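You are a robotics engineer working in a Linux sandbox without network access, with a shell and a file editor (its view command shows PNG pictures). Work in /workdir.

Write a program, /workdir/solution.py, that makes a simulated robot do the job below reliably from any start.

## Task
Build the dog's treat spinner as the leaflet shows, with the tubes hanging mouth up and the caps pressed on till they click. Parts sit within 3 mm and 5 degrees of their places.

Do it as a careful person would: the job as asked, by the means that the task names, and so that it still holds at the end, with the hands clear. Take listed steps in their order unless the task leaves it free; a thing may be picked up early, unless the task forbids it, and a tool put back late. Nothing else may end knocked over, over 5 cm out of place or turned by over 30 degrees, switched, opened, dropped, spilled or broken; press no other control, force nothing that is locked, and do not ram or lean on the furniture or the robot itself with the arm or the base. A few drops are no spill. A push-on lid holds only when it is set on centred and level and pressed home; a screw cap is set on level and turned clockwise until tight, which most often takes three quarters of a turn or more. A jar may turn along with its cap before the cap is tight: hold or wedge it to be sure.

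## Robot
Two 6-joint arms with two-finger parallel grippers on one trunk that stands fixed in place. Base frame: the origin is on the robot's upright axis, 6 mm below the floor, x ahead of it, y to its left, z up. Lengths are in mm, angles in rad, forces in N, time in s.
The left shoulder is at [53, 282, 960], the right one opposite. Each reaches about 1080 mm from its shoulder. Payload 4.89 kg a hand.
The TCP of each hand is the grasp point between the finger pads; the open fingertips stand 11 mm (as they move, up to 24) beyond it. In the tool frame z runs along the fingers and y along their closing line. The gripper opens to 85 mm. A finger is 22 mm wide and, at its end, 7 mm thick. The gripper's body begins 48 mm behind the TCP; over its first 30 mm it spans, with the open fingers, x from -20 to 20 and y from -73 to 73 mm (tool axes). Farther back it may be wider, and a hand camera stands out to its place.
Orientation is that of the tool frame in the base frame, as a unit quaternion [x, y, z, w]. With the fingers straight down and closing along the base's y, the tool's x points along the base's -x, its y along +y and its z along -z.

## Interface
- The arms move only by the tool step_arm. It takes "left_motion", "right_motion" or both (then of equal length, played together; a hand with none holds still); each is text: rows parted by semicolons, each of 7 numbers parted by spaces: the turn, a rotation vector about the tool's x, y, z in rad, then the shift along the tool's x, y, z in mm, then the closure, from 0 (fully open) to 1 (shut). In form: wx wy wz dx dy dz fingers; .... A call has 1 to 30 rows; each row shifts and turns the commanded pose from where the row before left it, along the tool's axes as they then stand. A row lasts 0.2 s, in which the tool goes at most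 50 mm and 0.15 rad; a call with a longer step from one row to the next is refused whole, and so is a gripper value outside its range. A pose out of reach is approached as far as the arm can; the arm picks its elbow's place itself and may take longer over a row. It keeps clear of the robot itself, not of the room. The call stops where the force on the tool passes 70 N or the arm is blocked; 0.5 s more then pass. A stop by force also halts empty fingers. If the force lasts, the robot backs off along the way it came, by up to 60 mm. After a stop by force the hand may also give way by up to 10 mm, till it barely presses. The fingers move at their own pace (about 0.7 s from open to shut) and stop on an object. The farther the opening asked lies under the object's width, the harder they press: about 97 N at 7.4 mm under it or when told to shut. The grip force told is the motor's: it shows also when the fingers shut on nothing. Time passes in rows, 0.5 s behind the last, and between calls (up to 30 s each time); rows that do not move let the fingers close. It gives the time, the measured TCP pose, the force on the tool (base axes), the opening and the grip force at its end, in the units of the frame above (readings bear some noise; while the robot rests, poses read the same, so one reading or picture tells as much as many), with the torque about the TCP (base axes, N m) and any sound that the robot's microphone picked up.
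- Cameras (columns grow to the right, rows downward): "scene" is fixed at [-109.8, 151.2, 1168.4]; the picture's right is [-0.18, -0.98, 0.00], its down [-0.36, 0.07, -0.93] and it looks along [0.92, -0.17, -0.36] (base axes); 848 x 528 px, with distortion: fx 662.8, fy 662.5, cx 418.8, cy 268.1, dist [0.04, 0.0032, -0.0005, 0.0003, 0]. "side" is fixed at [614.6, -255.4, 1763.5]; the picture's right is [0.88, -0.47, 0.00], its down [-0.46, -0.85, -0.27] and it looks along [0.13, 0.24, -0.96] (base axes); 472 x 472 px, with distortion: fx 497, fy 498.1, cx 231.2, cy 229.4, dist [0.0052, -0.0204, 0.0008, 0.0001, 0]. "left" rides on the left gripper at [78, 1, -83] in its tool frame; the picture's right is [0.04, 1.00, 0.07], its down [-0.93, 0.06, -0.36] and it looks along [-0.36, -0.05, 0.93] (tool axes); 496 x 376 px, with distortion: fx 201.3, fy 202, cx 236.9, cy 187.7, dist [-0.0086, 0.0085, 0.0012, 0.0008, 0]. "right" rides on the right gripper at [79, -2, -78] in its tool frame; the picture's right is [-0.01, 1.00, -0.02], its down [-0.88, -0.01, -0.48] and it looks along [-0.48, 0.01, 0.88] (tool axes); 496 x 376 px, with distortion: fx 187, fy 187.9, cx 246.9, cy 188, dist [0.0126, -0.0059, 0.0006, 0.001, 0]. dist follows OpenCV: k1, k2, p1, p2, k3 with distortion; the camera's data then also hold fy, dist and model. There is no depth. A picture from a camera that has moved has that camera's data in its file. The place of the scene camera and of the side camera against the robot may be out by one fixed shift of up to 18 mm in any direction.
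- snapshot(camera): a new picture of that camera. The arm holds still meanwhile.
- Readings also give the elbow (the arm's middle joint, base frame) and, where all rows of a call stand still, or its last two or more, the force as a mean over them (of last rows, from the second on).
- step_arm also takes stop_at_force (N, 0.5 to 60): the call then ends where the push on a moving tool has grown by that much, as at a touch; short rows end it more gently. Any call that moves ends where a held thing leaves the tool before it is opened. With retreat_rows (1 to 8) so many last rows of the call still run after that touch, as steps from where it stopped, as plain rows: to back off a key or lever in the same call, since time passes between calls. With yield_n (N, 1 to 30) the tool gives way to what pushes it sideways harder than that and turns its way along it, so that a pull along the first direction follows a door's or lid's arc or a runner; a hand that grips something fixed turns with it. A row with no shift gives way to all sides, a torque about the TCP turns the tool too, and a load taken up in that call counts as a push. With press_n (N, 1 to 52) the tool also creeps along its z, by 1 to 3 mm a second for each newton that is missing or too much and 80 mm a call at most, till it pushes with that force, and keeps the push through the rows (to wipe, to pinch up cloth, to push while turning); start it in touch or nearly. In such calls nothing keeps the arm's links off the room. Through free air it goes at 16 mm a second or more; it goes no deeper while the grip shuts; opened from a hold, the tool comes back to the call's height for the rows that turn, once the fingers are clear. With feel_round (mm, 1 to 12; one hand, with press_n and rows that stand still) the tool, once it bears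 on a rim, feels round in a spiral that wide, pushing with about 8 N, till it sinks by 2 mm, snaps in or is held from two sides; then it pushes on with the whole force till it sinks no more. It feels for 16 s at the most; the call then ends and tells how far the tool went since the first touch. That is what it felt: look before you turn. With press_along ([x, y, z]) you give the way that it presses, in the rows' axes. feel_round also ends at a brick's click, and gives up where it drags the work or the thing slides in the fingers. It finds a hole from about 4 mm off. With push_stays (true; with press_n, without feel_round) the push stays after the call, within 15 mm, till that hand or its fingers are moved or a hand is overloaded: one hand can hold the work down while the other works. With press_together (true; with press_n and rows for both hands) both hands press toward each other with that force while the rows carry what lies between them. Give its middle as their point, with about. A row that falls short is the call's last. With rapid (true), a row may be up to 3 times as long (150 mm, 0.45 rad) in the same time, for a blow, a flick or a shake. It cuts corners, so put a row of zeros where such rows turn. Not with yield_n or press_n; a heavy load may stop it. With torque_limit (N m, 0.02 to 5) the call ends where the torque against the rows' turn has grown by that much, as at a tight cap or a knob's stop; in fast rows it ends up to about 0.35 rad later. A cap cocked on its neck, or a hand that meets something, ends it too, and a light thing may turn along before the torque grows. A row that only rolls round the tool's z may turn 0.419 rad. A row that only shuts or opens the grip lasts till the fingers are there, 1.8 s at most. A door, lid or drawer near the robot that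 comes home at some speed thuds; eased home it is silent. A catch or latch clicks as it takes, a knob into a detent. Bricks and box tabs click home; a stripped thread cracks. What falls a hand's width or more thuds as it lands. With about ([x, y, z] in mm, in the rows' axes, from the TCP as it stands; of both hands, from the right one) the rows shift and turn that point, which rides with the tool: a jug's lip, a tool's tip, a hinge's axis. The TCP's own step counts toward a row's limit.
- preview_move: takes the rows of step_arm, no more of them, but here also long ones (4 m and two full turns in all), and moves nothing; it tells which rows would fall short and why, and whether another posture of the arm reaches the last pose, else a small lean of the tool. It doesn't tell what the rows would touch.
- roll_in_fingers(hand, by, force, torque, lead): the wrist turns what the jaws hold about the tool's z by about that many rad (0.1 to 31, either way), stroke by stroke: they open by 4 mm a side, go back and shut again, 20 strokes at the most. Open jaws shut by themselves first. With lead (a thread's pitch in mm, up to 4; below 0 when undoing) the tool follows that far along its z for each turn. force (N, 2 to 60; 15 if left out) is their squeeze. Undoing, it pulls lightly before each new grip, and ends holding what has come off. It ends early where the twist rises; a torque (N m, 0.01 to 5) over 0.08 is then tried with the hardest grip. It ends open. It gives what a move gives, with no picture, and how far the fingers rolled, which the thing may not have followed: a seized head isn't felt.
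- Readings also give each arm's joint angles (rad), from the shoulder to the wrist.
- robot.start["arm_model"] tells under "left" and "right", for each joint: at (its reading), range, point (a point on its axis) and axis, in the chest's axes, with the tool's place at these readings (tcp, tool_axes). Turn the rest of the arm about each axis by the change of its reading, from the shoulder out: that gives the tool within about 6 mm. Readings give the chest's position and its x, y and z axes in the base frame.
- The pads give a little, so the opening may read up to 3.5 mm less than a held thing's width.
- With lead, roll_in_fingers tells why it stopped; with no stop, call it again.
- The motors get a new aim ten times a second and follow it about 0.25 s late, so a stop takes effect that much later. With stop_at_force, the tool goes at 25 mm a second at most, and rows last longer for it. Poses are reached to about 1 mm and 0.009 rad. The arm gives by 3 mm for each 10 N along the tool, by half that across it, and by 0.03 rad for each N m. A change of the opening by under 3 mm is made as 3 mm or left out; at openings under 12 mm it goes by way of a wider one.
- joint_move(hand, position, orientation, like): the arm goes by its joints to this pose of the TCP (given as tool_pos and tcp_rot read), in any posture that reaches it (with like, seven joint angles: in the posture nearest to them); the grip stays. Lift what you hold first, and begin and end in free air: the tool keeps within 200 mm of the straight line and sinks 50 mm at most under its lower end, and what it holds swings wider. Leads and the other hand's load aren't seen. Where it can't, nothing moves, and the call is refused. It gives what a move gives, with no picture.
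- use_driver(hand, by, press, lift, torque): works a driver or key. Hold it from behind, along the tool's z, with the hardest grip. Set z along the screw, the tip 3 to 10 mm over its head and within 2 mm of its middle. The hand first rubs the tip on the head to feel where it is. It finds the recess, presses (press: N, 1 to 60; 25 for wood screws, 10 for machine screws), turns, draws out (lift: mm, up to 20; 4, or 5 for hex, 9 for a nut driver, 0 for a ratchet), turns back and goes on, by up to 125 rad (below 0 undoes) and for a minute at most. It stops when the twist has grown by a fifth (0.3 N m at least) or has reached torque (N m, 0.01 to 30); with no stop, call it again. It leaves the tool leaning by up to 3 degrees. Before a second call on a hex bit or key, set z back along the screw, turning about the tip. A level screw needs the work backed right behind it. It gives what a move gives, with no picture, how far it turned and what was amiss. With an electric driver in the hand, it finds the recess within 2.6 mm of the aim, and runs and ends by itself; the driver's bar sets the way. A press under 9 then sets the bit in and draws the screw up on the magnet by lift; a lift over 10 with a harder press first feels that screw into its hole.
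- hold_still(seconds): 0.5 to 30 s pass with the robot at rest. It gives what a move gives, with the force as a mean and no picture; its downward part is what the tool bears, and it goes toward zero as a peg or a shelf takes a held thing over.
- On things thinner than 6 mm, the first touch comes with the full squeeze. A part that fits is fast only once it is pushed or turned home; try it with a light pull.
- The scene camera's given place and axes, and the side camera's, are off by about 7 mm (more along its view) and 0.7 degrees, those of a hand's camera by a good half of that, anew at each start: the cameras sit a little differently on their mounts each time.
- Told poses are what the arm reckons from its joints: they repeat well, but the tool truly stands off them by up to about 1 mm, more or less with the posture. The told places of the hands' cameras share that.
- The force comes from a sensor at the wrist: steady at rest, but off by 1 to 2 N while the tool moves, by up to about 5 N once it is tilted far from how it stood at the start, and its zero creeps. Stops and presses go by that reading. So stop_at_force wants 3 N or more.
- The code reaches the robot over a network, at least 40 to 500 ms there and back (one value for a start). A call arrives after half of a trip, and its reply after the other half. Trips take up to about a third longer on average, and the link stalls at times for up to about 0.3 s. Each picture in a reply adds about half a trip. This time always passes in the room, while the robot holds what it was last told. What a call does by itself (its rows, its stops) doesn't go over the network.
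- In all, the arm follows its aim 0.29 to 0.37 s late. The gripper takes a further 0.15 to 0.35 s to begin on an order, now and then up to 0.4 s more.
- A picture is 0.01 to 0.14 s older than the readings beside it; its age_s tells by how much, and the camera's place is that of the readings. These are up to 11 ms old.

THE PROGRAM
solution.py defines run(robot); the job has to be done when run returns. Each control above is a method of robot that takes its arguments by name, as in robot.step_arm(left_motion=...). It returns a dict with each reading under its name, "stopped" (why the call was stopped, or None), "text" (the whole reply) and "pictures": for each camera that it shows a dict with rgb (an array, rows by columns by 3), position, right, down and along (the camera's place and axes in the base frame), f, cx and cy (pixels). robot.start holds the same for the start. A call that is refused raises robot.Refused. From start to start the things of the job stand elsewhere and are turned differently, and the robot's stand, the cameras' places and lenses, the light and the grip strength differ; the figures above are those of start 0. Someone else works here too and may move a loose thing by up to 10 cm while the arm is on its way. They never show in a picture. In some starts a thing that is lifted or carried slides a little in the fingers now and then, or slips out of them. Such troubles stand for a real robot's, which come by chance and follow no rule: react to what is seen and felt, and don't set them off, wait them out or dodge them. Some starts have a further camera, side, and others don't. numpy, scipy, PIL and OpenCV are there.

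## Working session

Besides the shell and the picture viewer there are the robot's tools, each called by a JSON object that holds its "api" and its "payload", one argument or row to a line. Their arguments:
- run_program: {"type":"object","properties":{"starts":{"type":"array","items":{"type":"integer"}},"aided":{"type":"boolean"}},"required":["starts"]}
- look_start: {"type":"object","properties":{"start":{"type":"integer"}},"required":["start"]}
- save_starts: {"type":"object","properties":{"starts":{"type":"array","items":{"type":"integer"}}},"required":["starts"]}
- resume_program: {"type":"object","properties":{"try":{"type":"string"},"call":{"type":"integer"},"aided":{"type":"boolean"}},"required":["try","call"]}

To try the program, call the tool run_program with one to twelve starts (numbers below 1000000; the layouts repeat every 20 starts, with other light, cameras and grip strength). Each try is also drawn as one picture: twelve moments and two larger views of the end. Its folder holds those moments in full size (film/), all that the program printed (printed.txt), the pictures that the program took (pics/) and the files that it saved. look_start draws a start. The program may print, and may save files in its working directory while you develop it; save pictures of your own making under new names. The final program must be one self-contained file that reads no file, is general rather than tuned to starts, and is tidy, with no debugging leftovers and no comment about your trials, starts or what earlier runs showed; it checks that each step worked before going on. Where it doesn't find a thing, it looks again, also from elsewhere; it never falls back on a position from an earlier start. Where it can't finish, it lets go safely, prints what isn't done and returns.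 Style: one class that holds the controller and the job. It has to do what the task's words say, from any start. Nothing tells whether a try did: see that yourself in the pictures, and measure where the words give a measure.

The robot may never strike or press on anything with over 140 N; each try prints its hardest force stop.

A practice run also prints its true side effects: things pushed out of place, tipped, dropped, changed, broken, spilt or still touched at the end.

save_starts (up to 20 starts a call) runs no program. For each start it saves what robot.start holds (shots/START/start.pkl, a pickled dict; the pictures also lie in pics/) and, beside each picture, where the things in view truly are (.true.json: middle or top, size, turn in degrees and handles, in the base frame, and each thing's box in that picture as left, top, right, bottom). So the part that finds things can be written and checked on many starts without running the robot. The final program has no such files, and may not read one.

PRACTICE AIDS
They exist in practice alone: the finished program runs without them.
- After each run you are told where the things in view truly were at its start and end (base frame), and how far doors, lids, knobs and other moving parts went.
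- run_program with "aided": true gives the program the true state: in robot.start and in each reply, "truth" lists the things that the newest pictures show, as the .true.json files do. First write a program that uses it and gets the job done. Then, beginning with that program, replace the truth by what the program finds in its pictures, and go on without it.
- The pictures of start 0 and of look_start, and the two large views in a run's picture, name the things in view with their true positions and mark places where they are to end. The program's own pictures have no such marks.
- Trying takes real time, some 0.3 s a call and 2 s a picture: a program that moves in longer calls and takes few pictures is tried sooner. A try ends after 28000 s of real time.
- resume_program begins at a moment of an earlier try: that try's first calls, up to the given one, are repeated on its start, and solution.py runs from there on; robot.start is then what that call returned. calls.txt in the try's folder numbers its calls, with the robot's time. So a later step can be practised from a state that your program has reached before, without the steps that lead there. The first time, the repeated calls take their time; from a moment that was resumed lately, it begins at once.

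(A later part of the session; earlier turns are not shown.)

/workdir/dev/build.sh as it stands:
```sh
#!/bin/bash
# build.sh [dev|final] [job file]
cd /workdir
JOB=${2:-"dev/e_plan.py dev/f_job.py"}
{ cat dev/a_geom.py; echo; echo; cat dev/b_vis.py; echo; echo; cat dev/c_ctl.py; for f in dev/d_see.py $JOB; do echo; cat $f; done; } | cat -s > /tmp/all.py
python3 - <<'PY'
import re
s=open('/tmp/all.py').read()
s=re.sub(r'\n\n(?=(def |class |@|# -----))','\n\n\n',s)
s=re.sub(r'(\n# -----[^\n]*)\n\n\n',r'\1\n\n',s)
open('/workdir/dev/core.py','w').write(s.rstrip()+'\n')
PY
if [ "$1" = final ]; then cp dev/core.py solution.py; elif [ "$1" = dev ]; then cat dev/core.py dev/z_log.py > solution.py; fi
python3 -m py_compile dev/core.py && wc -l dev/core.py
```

```bash
cd /workdir/dev; cat d_see.py; cat z_log.py; cat off.py; cat lay.py; cat resume.py
```

```text
    # ------------------------------------------------------------------------ seeing

    def look(self, hand):
        """A new picture from a hand's camera."""
        return self.prepare(hand, self.robot.snapshot(camera=hand)["pictures"][hand])

    def prepare(self, hand, picture):
        view = make_view(hand, picture)
        correct_view(view, self.camera_fix[hand])
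        if self.camera_mount[hand] is None:
            self.camera_mount[hand] = inverse(self.tool(hand)) @ view.told
        view.tool = view.told @ inverse(self.camera_mount[hand])
        arms = [arm_spheres(name, self.tool(name)[None], self.load_spheres(name)) for name in HANDS]
        centres, radii = np.vstack([arm[0][0] for arm in arms]), np.hstack([arm[1] for arm in arms])
        apart = norm(centres - view.told[:3, 3]) > radii + 38
        view.robot = centres[apart], radii[apart]
        mask_robot(view)
        neutral = neutral_colour(view, None if self.leaflet is None else self.work_area(0, 15).reshape(-1, 3))
        if neutral is not None:
            self.neutral[hand] = neutral
        find_colours(view, self.neutral[hand])
        return view

    def work_area(self, height, step):
        """A grid at a height over the part of the table that the arms reach."""
        return grid_over(shifted(self.leaflet, height * Z), (-400, -485), (760, 30), step)

    def seat(self, kind, index):
        """The pose of a part in the finished spinner, counted from the left."""
        top = SIZE["base"][2] / 2 - SOCKET[2] + SIZE["post"][2]
        height = {"post": top - SIZE["post"][2] / 2, "tube": top - SLOT_DEPTH + PIN_RADIUS - PIN_HEIGHT,
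                  "cap": top - CAP_OVERLAP + SIZE["cap"][2] / 2}[kind]
        along = (index - (1 if kind == "tube" else 1.5)) * PITCH
        return self.base.pose @ make_pose(self.scale * np.array([along, 0, height]))

    def seated(self, kind, index):
        return make_part(kind, self.seat(kind, index), self.order[index] if kind == "tube" else None)

    def assembly(self, without=None):
        return [self.base] + [self.seated(*place) for place in self.fitted if place != without]

    def find_base(self, views):
        """The empty base, roughly, wherever it lies ahead of the robot."""
        grid = grid_over(make_pose((self.table + SIZE["base"][2]) * Z), (300, -700), (1300, 700), 5)
        fill = filled(views, "wood", grid)
        fits = [fit_edges(views, [make_part("base", shifted(pose, -SIZE["base"] * Z / 2))], scale,
                          (9, 9, 8), (0, 0, 2), grow=0.03, fixes=self.camera_fix)
                for scale in (0.96, 1.04) for pose in find_rectangles(fill, grid, SIZE["base"][:2] * scale, 3, 0.2)]
        best = max(fits, key=lambda fit: fit.support, default=None)
        return best if best and best.support > 0.4 else None

    def find_leaflet(self, views):
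        """The leaflet, which stands somewhere behind the base and faces the robot."""
        foot = np.array([*self.base.pose[:2, 3], self.table])
        frames = [make_pose(foot, turn(yaw * DEG * Z)) for yaw in range(-150, -29, 6)]
        poses = [make_pose(spot, frame[:3, :3]) for frame in frames
                 for spot in grid_over(frame, (-400, 120), (200, 440), 12).reshape(-1, 3)]
        scores = match_leaflet(views, poses, 22)
        leaflet, match = max((refine_leaflet(views, poses[i], 4) for i in np.argsort(-scores)[:3]),
                             key=lambda found: found[1])
        return leaflet if match > 0.5 else None

    def survey(self):
        """Finds the base and the leaflet from high above the table."""
        for x, y, lean in ((610, 0, 20), (520, 0, 12), (680, -110, 25), (680, 90, 25)):
            for hand in sorted(HANDS, key=lambda name: SIDE[name] * (self.aim[name][1, 3] - y)):
                high = shifted(self.aim[hand], max(1075 - self.aim[hand][2, 3], 0) * Z)
                goal = make_pose((x, y + 170 * SIDE[hand], 1075), hand_rotation(0, -lean * DEG * Y))
                self.play(hand, between(self.aim[hand], high) + between(high, goal))
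            views = [self.look(hand) for hand in HANDS]
            found = self.find_base(views)
            if found:
                self.take_base(found)
                self.leaflet = self.find_leaflet(views)
                if self.leaflet is not None:
                    return
        raise Setback("the base and the leaflet were not found")

    def take_base(self, fit):
        self.base, self.scale = make_part("base", fit.pose), fit.scale
        self.table = fit.pose[2, 3] - SIZE["base"][2] * fit.scale / 2

    def circle(self, hand, target, count):
        """Pictures of a spot from several sides."""
        side, views = SIDE[hand], []
        self.park(OTHER[hand])
        for distance, twist, swing in ((290, 0, (0, -35)), (290, 0, (-35, 0)), (240, 0, (0, 0)), (230, -90, (-40, 0)),
                                       (240, -75, (0, -10)), (240, 80, (0, -10)))[:count]:
            self.face(hand, target + 16 * Z, distance, side * twist * DEG,
                      DEG * np.array([side * swing[0], swing[1], 0]))
            views.append(self.look(hand))
        return views

    def calibrate(self):
        """Measures the base, the kit's scale and the cameras' mounts, and reads the leaflet."""
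        self.survey()
        close, wide = [], []
        for hand in HANDS:
            close += self.circle(hand, self.base.pose[:3, 3], 6)
            wide += self.look_over_table(hand, 0)
        views = close + wide
        for shift in (8, 4, 2):
            fit = fit_edges(views, [self.base], self.scale, [shift] * 3, (0, 0, 1), grow=0.02, fixes=self.camera_fix)
            self.take_base(fit)
            self.camera_fix = fit.fixes
            for view in views:
                correct_view(view, fit.fixes[view.camera])
                mask_robot(view)
        if fit.support < 0.5 or sorted(fit.supports[:len(close)])[1] < 0.35:
            self.camera_fix = {hand: 0 * CAMERA_DOUBT for hand in HANDS}
            raise Setback("the pictures of the base disagree")
        self.leaflet[2, 3] = self.table
        for _ in range(2):
            self.leaflet, _ = refine_leaflet(close, self.leaflet, 0)
        if self.base.pose[:3, 0] @ self.leaflet[:3, 0] < 0:
            self.base.pose = self.base.pose @ HALF_TURN
        orders = [order for order in (read_order(view, self.leaflet) for view in views) if order]
        if len(orders) < 2:
            raise Setback("the leaflet could not be read")
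        self.order = max(orders, key=orders.count)
        self.table_end = self.find_table_end(wide)
        self.take_stock(wide)
        self.first_clutter = self.clutter

    def track_base(self, views):
        """Brings the base's pose up to date if it has hardly moved; tells whether that is so."""
        fit = fit_edges(views, self.assembly(), self.scale, (2, 2, 0), (0, 0, 0.5), self.solids(self.loose))
        note("   base", np.round((inverse(self.base.pose) @ fit.pose)[:2, 3], 1), round(pose_gap(fit.pose, self.base.pose)[1] / DEG, 1), round(fit.support, 2), round(fit.count))
        if fit.support > 0.45 and fit.count > 25:
            self.base.pose = fit.pose
        return self.base.pose is fit.pose

    def locate_base(self, views):
        """Finds the base again, with all that is mounted on it, wherever it was pushed; tells whether it did."""
        top = self.base.pose @ make_pose(SIZE["base"] * self.scale * Z / 2)
        grid, fits = grid_over(top, (-330, -260), (330, 260), 4), []
        for pose in [top] + find_rectangles(filled(views, "any", grid), grid, SIZE["base"][:2] * self.scale, 3, 0.1):
            move = (pose if pose[:3, 0] @ top[:3, 0] > 0 else pose @ HALF_TURN) @ inverse(top)
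            parts = [make_part(part.kind, move @ part.pose, part.colour) for part in self.assembly()]
            fits.append(fit_edges(views, parts, self.scale, (8, 8, 0), (0, 0, 3), self.solids(self.loose)))
        fit = max(fits, key=lambda found: found.support)
        note("   BASE", np.round((inverse(self.base.pose) @ fit.pose)[:2, 3], 1), round(pose_gap(fit.pose, self.base.pose)[1] / DEG, 1), round(fit.support, 2), round(fit.count))
        if fit.support > 0.36:
            self.base.pose = fit.pose
        return self.base.pose is fit.pose

    def locate(self, part, view, gripped=False):
        """Brings a loose part's pose up to date; tells whether it lies the way round that was thought."""
        blockers = self.solids(self.loose + self.assembly(), part)
        fit, flipped = (fit_edges([view], [make_part(part.kind, pose, part.colour)], self.scale, (2, 2, 0), (0, 0, 2.5),
                                  blockers, masked=not gripped) for pose in (part.pose, part.pose @ FLIP))
        note("   locate", np.round((fit.pose - part.pose)[:2, 3], 1), round(pose_gap(fit.pose, part.pose)[1] / DEG, 1), round(fit.support, 2), round(fit.count), "flip", round(flipped.evidence - fit.evidence, 1), part.kind, gripped)
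        if fit.count < 12:
            return True
        best = flipped if flipped.evidence > fit.evidence + 8 and not gripped else fit
        if best.support < (0.5 if gripped else 0.7) * SURE[part.kind] or pose_gap(best.pose, part.pose)[0] > 6:
            raise Setback(f"a {part.kind} is no longer where it was")
        part.pose = best.pose
        return best is fit

    def fit_held(self, view, in_tool, doubt):
        """Fits the held part, starting from a pose in the tool frame; it can slide and pivot between the pads."""
        part, closing = make_part(self.held.part.kind, view.tool @ in_tool, self.held.part.colour), view.tool[:3, 1]
        axes = np.array([np.cross(closing, part.pose[:3, 2]), closing, part.pose[:3, 2]]).T
        tilt = (0.4, doubt, 2 if part.kind == "tube" else 0.3)
        fit = fit_edges([view], [part], self.scale, (doubt, 0.5, doubt), tilt, axes=axes, masked=False)
        return Record(in_tool=inverse(view.tool) @ fit.pose, support=fit.support)

    def locate_held(self, view):
        """Brings the held part's pose in the fingers up to date, if it looks different than before."""
        held = self.held
        seen = self.fit_held(view, held.seen.in_tool, 1.5)
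        if seen.support < 0.85 * held.seen.support:
            pads = make_pose((fingertip(held.width) - 7) * Z)
            seen = max((self.fit_held(view, pads @ make_pose(0, turn(angle * DEG * Y)) @ inverse(pads) @ held.seen.in_tool, 4)
                        for angle in range(-60, 61, 5)), key=lambda fit: fit.support)
            seen = self.fit_held(view, seen.in_tool, 3)
        slide = seen.in_tool @ inverse(held.seen.in_tool)
        ends = carry(held.in_tool, np.outer((-0.5, 0.5), SIZE[held.part.kind] * Z))
        note("   held", np.round(carry(slide, ends) - ends, 1).tolist(), np.round(turn_vector(slide[:3, :3]) / DEG, 1), round(seen.support, 2), round(held.seen.support, 2))
        if norm(carry(slide, ends) - ends).max() > 1.8 and seen.support > 0.25:
            held.in_tool, held.seen = slide @ held.in_tool, seen

    def is_seated(self, place, views):
        """Whether a part is in its place in the spinner, as far as the views tell."""
        part = self.seated(*place)
        fit = fit_edges(views, [part], self.scale, (1, 1, 2), (1.5, 1.5, 1.5), self.solids(self.assembly(place)))
        distance, angle = pose_gap(fit.pose, part.pose)
        note("   seated", place, np.round((inverse(part.pose) @ fit.pose)[:3, 3], 1), round(angle / DEG, 1), round(fit.support, 2), round(fit.count))
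        return fit.count < 20 or (fit.support > 0.55 * SURE[part.kind] and distance < 3 and angle < 5 * DEG)

    def inspect(self):
        """Looks at the spinner from several sides, and strikes off the parts that are not in their places."""
        views = self.circle(nearer_hand(self.base.pose[:3, 3]), self.base.pose[:3, 3] + 30 * Z, 4)
        if not self.locate_base(views):
            raise Setback("the base is not to be seen")
        self.fitted = [place for place in self.fitted if self.is_seated(place, views)]
        return views

    def look_over_table(self, hand, aside):
        """Pictures of the hand's half of the table."""
        views = []
        self.park(OTHER[hand])
        for u, v in {"left": ((-260, -250), (-130, -400), (90, -320)),
                     "right": ((610, -380), (460, -240), (310, -400))}[hand]:
            self.face(hand, carry(self.leaflet, (u + aside, v + aside, 0)), 340)
            views.append(self.look(hand))
        return views

    def find_table_end(self, views):
        """How far along the leaflet the table's left end lies."""
        strip, steps = grid_over(self.leaflet, (-450, -440), (-290, -240), 2), 0
        for view in views:
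            pixels = project(view, strip)
            seen = ndimage.minimum_filter(sample(view.free, pixels), 5) > 0.9
            steps += (np.minimum(norm(np.gradient(sample(view.vivid, pixels), axis=1)), 0.15) * seen).sum(0)
        return -450 + 2 * ndimage.uniform_filter1d(steps, 3).argmax()

    def find_resting(self, views, kind, colour, count):
        """Up to so many parts of a kind that rest on the table, on whichever flat face."""
        blockers, found = self.solids(self.loose + self.assembly()) + self.furniture()[1:2], []
        for face in {"post": (X, Y, Z, -Z), "tube": (Z, -Z), "cap": (Z, X, Y, -Z)}[kind]:
            size = np.abs(resting_pose(kind, face, 0, 0, 1)[:3, :3] @ SIZE[kind]) * self.scale
            grid = self.work_area(size[2] - 3, 3)
            fill = filled(views, colour, grid) * np.all([distance_to(body, grid) > 2 for body in blockers], 0)
            for top in find_rectangles(fill, grid, size[:2], count + 6, 0.2):
                spot, heading = np.array([*top[:2, 3], self.table]), np.arctan2(top[1, 0], top[0, 0])
                for yaw in range(0, 180, 20) if kind == "tube" else (0,) if face[2] else (0, 180):
                    pose = resting_pose(kind, face, spot, heading + yaw * DEG, self.scale)
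                    found.append(fit_edges(nearest_views(views, pose[:3, 3], 4), [make_part(kind, pose, colour)],
                                           self.scale, (3, 3, 0), (0, 0, 6), blockers))
                    if found[-1].support < 0.5 * SURE[kind]:
                        break
        best = []
        for fit in sorted(found, key=lambda fit: -fit.evidence):
            if fit.support > SURE[kind] and fit.count > 30 and all(pose_gap(fit.pose, other.pose)[0] > 20 for other in best):
                best.append(fit)
        return [make_part(kind, fit.pose, colour) for fit in sorted(best, key=lambda fit: -fit.support)[:count]]

    def find_spots(self, views, kind, colour):
        """The likeliest spots for a part that has gone astray, low over the table or anywhere on the spinner."""
        known = self.loose + self.assembly()
        grid = self.work_area(0, 5) + np.arange(9, 150, 7)[:, None, None, None] * Z
        over_base = distance_to(solid(self.base.pose, SIZE["base"] / 2 + (20, 20, 150)), grid) < 0
< truncated lines 245-257 >
...rid - spots[-1]) < 55] = 0
        return spots

    def find_fallen(self, views, kind, colour, spot):
        """The best fit of a part near a spot, in whatever attitude."""
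        known, random = self.loose + self.assembly(), np.random.default_rng(0)
        maps, blockers = [unexplained(view, colour, known, self.scale) for view in views], self.solids(known)
        spheres = part_spheres(kind, np.eye(4), self.scale)
        inside = np.vstack([spheres[:, :3] + 0.7 * spheres[:, 3:] * way for way in (X, -X, Y, -Y, Z, -Z)])

        def fitted(pose, shift, tilt):
            return fit_edges(views, [make_part(kind, pose, colour)], self.scale, [shift] * 3, [tilt] * 3, blockers)

        poses = np.tile(make_pose(spot), (30, 1, 1))
        for width in (4, 2, 1, 0.5):
            tries = np.repeat(poses[:, None], 60, 1)
            tries[..., :3, 3] += random.normal(size=(30, 60, 3)) * 3 * width
            turns = Rotation.from_rotvec(random.normal(size=(1800, 3)) * 0.2 * width ** 1.5).as_matrix()
            tries[..., :3, :3] = turns.reshape(30, 60, 3, 3) @ tries[..., :3, :3]
            points = inside @ tries[..., :3, :3].swapaxes(-1, -2) + tries[..., None, :3, 3]
            scores = (vote(views, maps, points) ** 2 * (points[..., 2] > self.table)).mean(-1)
            poses = tries[np.arange(30), scores.argmax(1)]
        fits = [fitted(pose, 5, 10) for pose in poses]
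        for count in (3, 1):
            fits = sorted(fits, key=lambda fit: -fit.evidence)[:count]
            fits += [fitted(fit.pose @ make_pose(0, turn(flip * X) @ turn(spin * DEG * Z)), 3, 7) for fit in fits
                     for flip in (0, np.pi) for spin in range(0, 180, 30)]
        return fitted(max(fits, key=lambda fit: fit.evidence).pose, 2, 4)

    def find_clutter(self, views):
        """Boxes round the stands' props and the things on the table that are no part of the kit."""
        floor, known = grid_over(self.leaflet, (-370, -450), (700, -115), 4), self.solids(self.loose + self.assembly())
        levels = floor + np.arange(10, 100, 15)[:, None, None, None] * Z
        seen, bare = False, False
        for view in views:
            pixels = project(view, levels)
            free = sample(view.free, pixels) > 0.9
            hidden = np.any([hides(body, view.pose[:3, 3], floor.reshape(-1, 3), 7) for body in known], 0)
            seen |= free[0] & ~hidden.reshape(floor.shape[:2])
            bare |= free & (sample(view.maps["bare"], pixels) > 0.5)
        heights = 15 * np.cumprod(seen & ~bare, 0).sum(0)
        labels, count = ndimage.label(ndimage.binary_opening(heights > 0, np.ones((3, 3))))
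        boxes = [block(self.leaflet @ make_pose((u, -95, 0), turn(-14 * DEG * X)), (-2, 0, 0), (2, 170, 220))
                 for u in PROPS]
        for cells in (labels == label for label in range(1, count + 1)):
            (x, y), size, angle = cv2.minAreaRect(floor[cells][:, :2].astype(np.float32))
            if cells.sum() > 25 and max(size) < 140 and not cells[:, 0].any():
                boxes.append(solid(make_pose((x, y, self.table), turn(angle * DEG * Z)),
                                   (size[0] / 2 + 2, size[1] / 2 + 2, np.percentile(heights[cells], 75) + 10)))
        return boxes

    def missing(self, kind, colour):
        """How many parts of a kind are neither mounted nor known to lie somewhere."""
        known = [part for part in self.loose + self.assembly() if (part.kind, part.colour) == (kind, colour)]
        return (1 if kind == "tube" else 4) - len(known)

    def take_stock(self, views):
        """Finds the loose parts and all else on the table."""
        self.loose = []
        for kind, colour in KIT:
            if self.missing(kind, colour):
                self.loose += self.find_resting(views, kind, colour, self.missing(kind, colour))
        self.clutter = self.find_clutter(views)

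    def search(self, views, kind, colour):
        """Takes a close look at the spots where a missing part may be; tells whether it was found."""
        seats = {place: self.seat(*place) for place in self.places()
                 if place not in self.fitted and self.seated(*place).colour == colour}
        for spot in self.find_spots(views, kind, colour):
            close = self.circle(nearer_hand(spot), spot, 3)
            fit = self.find_fallen(close + nearest_views(views, spot, 1), kind, colour, spot)
            note("   fallen", fit.pose[:3, 3].round(), fit.pose[2, :3].round(2), round(fit.support, 2), round(fit.count))
            if fit.support > SURE[kind] + 0.06 and fit.count > 60:
                home = [place for place, seat in seats.items()
                        if pose_gap(fit.pose, seat)[0] < 3 and fit.pose[2, 2] > np.cos(5 * DEG)]
                self.fitted += home
                self.loose += [] if home else [make_part(kind, fit.pose, colour)]
                return True
        return False

    def scan(self, aside):
        """Finds the spinner and all that is on the table anew."""
        views = [view for hand in HANDS for view in self.look_over_table(hand, aside)]
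        self.loose = []
        self.locate_base(nearest_views(views, self.base.pose[:3, 3], 3) or views)
        close = self.inspect()
        self.take_stock(views)
        for kind, colour in KIT:
            while self.missing(kind, colour) and self.search(views + close, kind, colour):
                self.clutter = self.find_clutter(views)


# ---- development logging (not in the final file)
import sys as _sys, pickle as _pickle, copy as _copy, time as _time
_run = run
_notes = []
_logs = []
def note(*a): _notes.append(f'{len(_logs[0]) - 1} ' + ' '.join(map(str, a)))
class _Log:
    def __init__(s, robot):
        s._r = robot; s.Refused = robot.Refused; s.log = []; _logs.append(s.log)
        s.start = s._note('start', {}, robot.start, None, [])
    def _note(s, name, kw, r, state, stack):
        e = dict(name=name, kw=kw, reply={k: v for k, v in r.items() if k not in ('pictures', 'truth')}, truth=r.get('truth'), state=state, stack=stack,
                 pics={c: {k: v for k, v in p.items() if k != 'rgb'} | {'png': cv2.imencode('.png', p['rgb'])[1]} for c, p in (r.get('pictures') or {}).items()})
        s.log.append(e)
        return {k: v for k, v in r.items() if k != 'truth'}
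    def __getattr__(s, name):
        def call(**kw):
            f = _sys._getframe(1); me = f.f_locals.get('self'); stack = []
            while f and f.f_code.co_name != 'run': stack.append(f.f_code.co_name); f = f.f_back
            state = _pickle.dumps({k: v for k, v in vars(me).items() if k not in ('robot', 'readings')} | {'readings': {k: v for k, v in me.readings.items() if k != 'pictures'}})
            return s._note(name, kw, getattr(s._r, name)(**kw), state, stack)
        return call
def run(robot):
    r = _Log(robot); t = _time.process_time()
    try: _run(r)
    finally:
        open('notes.txt', 'w').write('\n'.join(_notes) + '\n'); _pickle.dump(r.log, open('log.pkl', 'wb')); print('cpu', round(_time.process_time() - t), 'calls', len(r.log))
import sys,pickle,time,glob;sys.path.insert(0,'/workdir/dev');sys.path.insert(0,'/workdir')
from core import *
import core
core.note=print
from sheet import sheet
np.set_printoptions(precision=2,suppress=True,linewidth=200)
def load(run):
    L=pickle.load(open(f'/workdir/runs/{run}/log.pkl','rb'))
    for i,l in enumerate(L): l['run']=run;l['i']=i
    return L
def shots(L,fn=None): return [l for l in L if l['name']=='snapshot' and (fn is None or fn in l['stack']) and ('png' in l['pics'][l['kw']['camera']] or glob.glob(f"/workdir/runs/{l['run']}/pics/{l['i']:03d}_*.png"))]
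def at(l):
    st=pickle.loads(l['state']);s=TreatSpinner(Record(start=st['readings']));vars(s).update(st);return s
def pic(l):
    c=l['kw']['camera']
    if 'png' in l['pics'][c]: return dict(l['pics'][c],rgb=cv2.imdecode(l['pics'][c]['png'],1))
    return dict(l['pics'][c],rgb=cv2.imread(f"/workdir/runs/{l['run']}/pics/{l['i']:03d}_{c}.png")[:,:,::-1])
def vw(s,l):
    s.readings=pickle.loads(l['state'])['readings'];return s.prepare(l['kw']['camera'],pic(l))
def things(ls):
    T={}
    for l in ls:
        for t in l['truth'] or []: T[(t['name'],tuple(t['centre']))]=t
    return list(T.values())
NAME={'post':'forked post','cap':'keeper cap','tube':'treat tube','base':'spinner base'}
def err(p,T):
    c=[t for t in T or [] if t['name']==NAME[p.kind]]
    if not c: return np.full(4,np.nan)
    t=min(c,key=lambda t:norm(p.pose[:3,3]-t['centre']))
    a=np.degrees(np.arctan2(p.pose[1,2],p.pose[0,2])) if p.kind=='post' and t['tilt']>45 else yaw(p.pose)
    return np.array([*(p.pose[:3,3]-t['centre']),(a-t['yaw']+90)%180-90])
def yaw(T): return np.degrees(np.arctan2(T[1,0],T[0,0]))
def draw(view,parts,scale,k=2,blockers=(),masked=True):
    im=cv2.resize((view.rgb[:,:,::-1]*(.75+.25*view.free[...,None])*255).astype(np.uint8),None,fx=k,fy=k,interpolation=cv2.INTER_CUBIC)
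    for p in parts:
        t=trace_edges(view,p,scale,list(blockers)+[b for q in parts if q is not p for b in solids_of(q,scale)],3,masked)
        if not t: continue
        f=(t.rating*np.exp(-.5*(t.places/.7)**2)).max(1)
        for q,g in zip(project(view,t.points),f): cv2.circle(im,tuple(np.round((q+.5)*k-.5).astype(int)),1,(255,255,0) if g>.4 else (255,0,255),-1)
    return im
def dump(L,a=0,b=None):
    for l in L[a:b]:
        r=l['reply'];st='<'.join(x for x in l['stack'] if x not in('play','glide','build','mount','look','<genexpr>','<listcomp>'))
        if l['name']=='step_arm':
            h='left' if 'left_motion' in l['kw'] else 'right';o={k:v for k,v in l['kw'].items() if 'motion' not in k and k!='press_along'}
            print(l['i'],round(r['t']),st,h[0],np.array(r[h+'_tool_pos']),'F',np.array(r[h+'_contact_force']),'w',r[h+'_grip_width'],round(r[h+'_grip_force']),*o.values(),(r['stopped'] or '')[:45],r.get('heard') or '')
        else: print(l['i'],l['name'],st)
def held_sheet(ls,cols=3,k=1,crop=None):
    ims=[]
    for l in ls:
        s=at(l);v=vw(s,l);P=s.assembly()
        if s.held: P=[make_part(s.held.part.kind,v.tool@s.held.in_tool,s.held.part.colour)]+P
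        else: P=P+s.loose
        im=draw(v,P,s.scale,k,masked=False);cv2.putText(im,str(l['i']),(5,15),0,.5,(0,0,255),1);ims.append(im)
    sheet(ims,'/tmp/s.png',cols,1)
def remarks(r):
    L=load(r);out=[]
    for l in L[1:]:
        x=[x for x in l['reply'].get('text','').split('\n') if x and not x.startswith(('left_','right_','chest','t: ','hardest','stops so far','heard')) and 'joints allow' not in x and 'as was asked' not in x and 'mean' not in x and 'first touch' not in x and 'it sank' not in x and 'left the tool' not in x]
        if x and l['name']!='snapshot': out.append((l['i'],l['stack'][1:4],x))
    return out
def slips(r):
    L=load(r)
    for l in L[1:]:
        rep=l['reply']
        if l['name']=='step_arm' and rep['stopped'] and not any(w in rep['stopped'] for w in ('force on the tool changed','it sank')):
            s=at(l);h='left' if 'left_motion' in l['kw'] else 'right'
            g=[m for m in L[:l['i']] if 'move_fingers' in m['stack']][-1]
            print(r,l['i'],l['stack'][1:4],s.held and s.held.part.kind,'t since grip',round(rep['t']-g['reply']['t'],1),'grip F',g['reply'][h+'_grip_force'],'h',round(rep[h+'_tool_pos'][2]-s.table),'uv',carry(inverse(s.leaflet),rep[h+'_tool_pos'])[:2].round(),'from',np.subtract(rep[h+'_tool_pos'],g['reply'][h+'_tool_pos']).round(),rep['stopped'][:60])
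from off import *
import geo
def layout(k):
    T=geo.truth(k)
    if k in(10,12): T=things(load(f'007_start{k}'))
    if k==12: T+=[dict(name=NAME[n],centre=c,yaw=y) for n,c,y in [('post',[600,103,747],-1),('post',[626,201,747],-8),('post',[767,108,747],-13),('post',[766,204,747],-21),('tube',[517,-346,778],176),('tube',[707,-392,778],-177),('tube',[792,-362,778],-94),('cap',[743,308,747],-72),('cap',[611,-378,747],-2),('cap',[632,-434,747],-81),('cap',[557,-254,747],-26)] if not any(norm(np.subtract(t['centre'],c))<3 for t in T)]
    T=[t for i,t in enumerate(T) if not any(u['name']==t['name'] and norm(np.subtract(t['centre'],u['centre'])[:2])<15 for u in T[:i])]
    s=TreatSpinner(Record(start=pickle.load(open(f'/workdir/shots/{k}/start.pkl','rb'))))
    b=[t for t in T if t['name']=='spinner base'][0];s.scale=b['size'][0]/310;s.table=b['foot_top_z'][0]
    s.base=make_part('base',make_pose((*b['centre'][:2],s.table+16.5*s.scale),turn(b['yaw']*DEG*Z)))
    lf={1:(989,161,-85),3:(1129,196,-92),10:(1005,143,-91),12:(985,-25,-96),14:(1129,129,-96),7:(1089,11,-90)}.get(k)
    if not lf:
        l=[t for t in T if t['name']=='leaflet' and t['yaw']<0 and t['centre'][1]>-300]
        lf=(*l[0]['centre'][:2],l[0]['yaw']) if l else (b['centre'][0]+208,b['centre'][1]+115,-90)
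    s.leaflet=make_pose((*lf[:2],s.table),turn(lf[2]*DEG*Z))
    if s.base.pose[:3,0]@s.leaflet[:3,0]<0: s.base.pose=s.base.pose@HALF_TURN
    col=list(TUBE_COLOURS);s.table_end=-350 if k in(3,14) else -378
    for kind in ('post','tube','cap'):
        for t in T:
            if t['name']==NAME[kind]: s.loose.append(make_part(kind,resting_pose(kind,FACES[kind][0],np.array([*t['centre'][:2],s.table]),t['yaw']*DEG,s.scale),col.pop() if kind=='tube' else None))
    s.clutter=[solid(make_pose(t['centre'],turn(t['yaw']*DEG*Z)),np.array(t['size'])/2+(3,3,8)) for t in T if t['name'].endswith((' tin',' box')) and 'size' in t]+[block(s.leaflet@make_pose((u,-95,0),turn(-14*DEG*X)),(-2,0,0),(2,170,220)) for u in PROPS]
    s.order=list(np.random.default_rng(k).permutation(TUBE_COLOURS));return s
if __name__=='__main__':
  for k in eval(sys.argv[1]):
    s=layout(k);t=time.time();out=[]
    for place in s.places():
        w=s.seated(*place);o=''
        for n in range(3):
            parts=[p for p in s.loose if (p.kind,p.colour)==(w.kind,w.colour)]
            if not parts: o='none';break
            try: p=s.plan(parts,place)
            except Setback: o+='FAIL';break
            o+=f"{p.hand[0]}{np.degrees(np.arccos(min(1,-(p.part.pose@p.grip)[2,2]))):.0f}:{p.cost:.1f}"
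            if p.layover is None: s.loose=[q for q in s.loose if q is not p.part];break
            p.part.pose=p.layover;o+='>'
        s.fitted.append(place);out.append(o)
    print(k,' '.join(out),f'{time.time()-t:.0f}s',flush=True)
# resume.py RUN CALL : builds a solution.py that goes on from that call with the logged state
import subprocess,base64,sys
subprocess.run(['/workdir/dev/build.sh','dev'])
from off import *
L=load(sys.argv[1]);c=int(sys.argv[2]);st=pickle.loads(L[c+1]['state'])
for k in ('readings','aim','aim_known'): st.pop(k)
st['closure']=pickle.loads(L[c]['state'])['closure']
if 'clicked_home' in st: st['clicked']=st.pop('clicked_home')
if not isinstance(st['clicked'],set): st['clicked']=set()
open('/workdir/solution.py','a').write(f'''
def _run(robot):
    import base64
    s = TreatSpinner(robot); vars(s).update(_pickle.loads(base64.b64decode({base64.b64encode(pickle.dumps(st))!r}))); s.build()
''')
```

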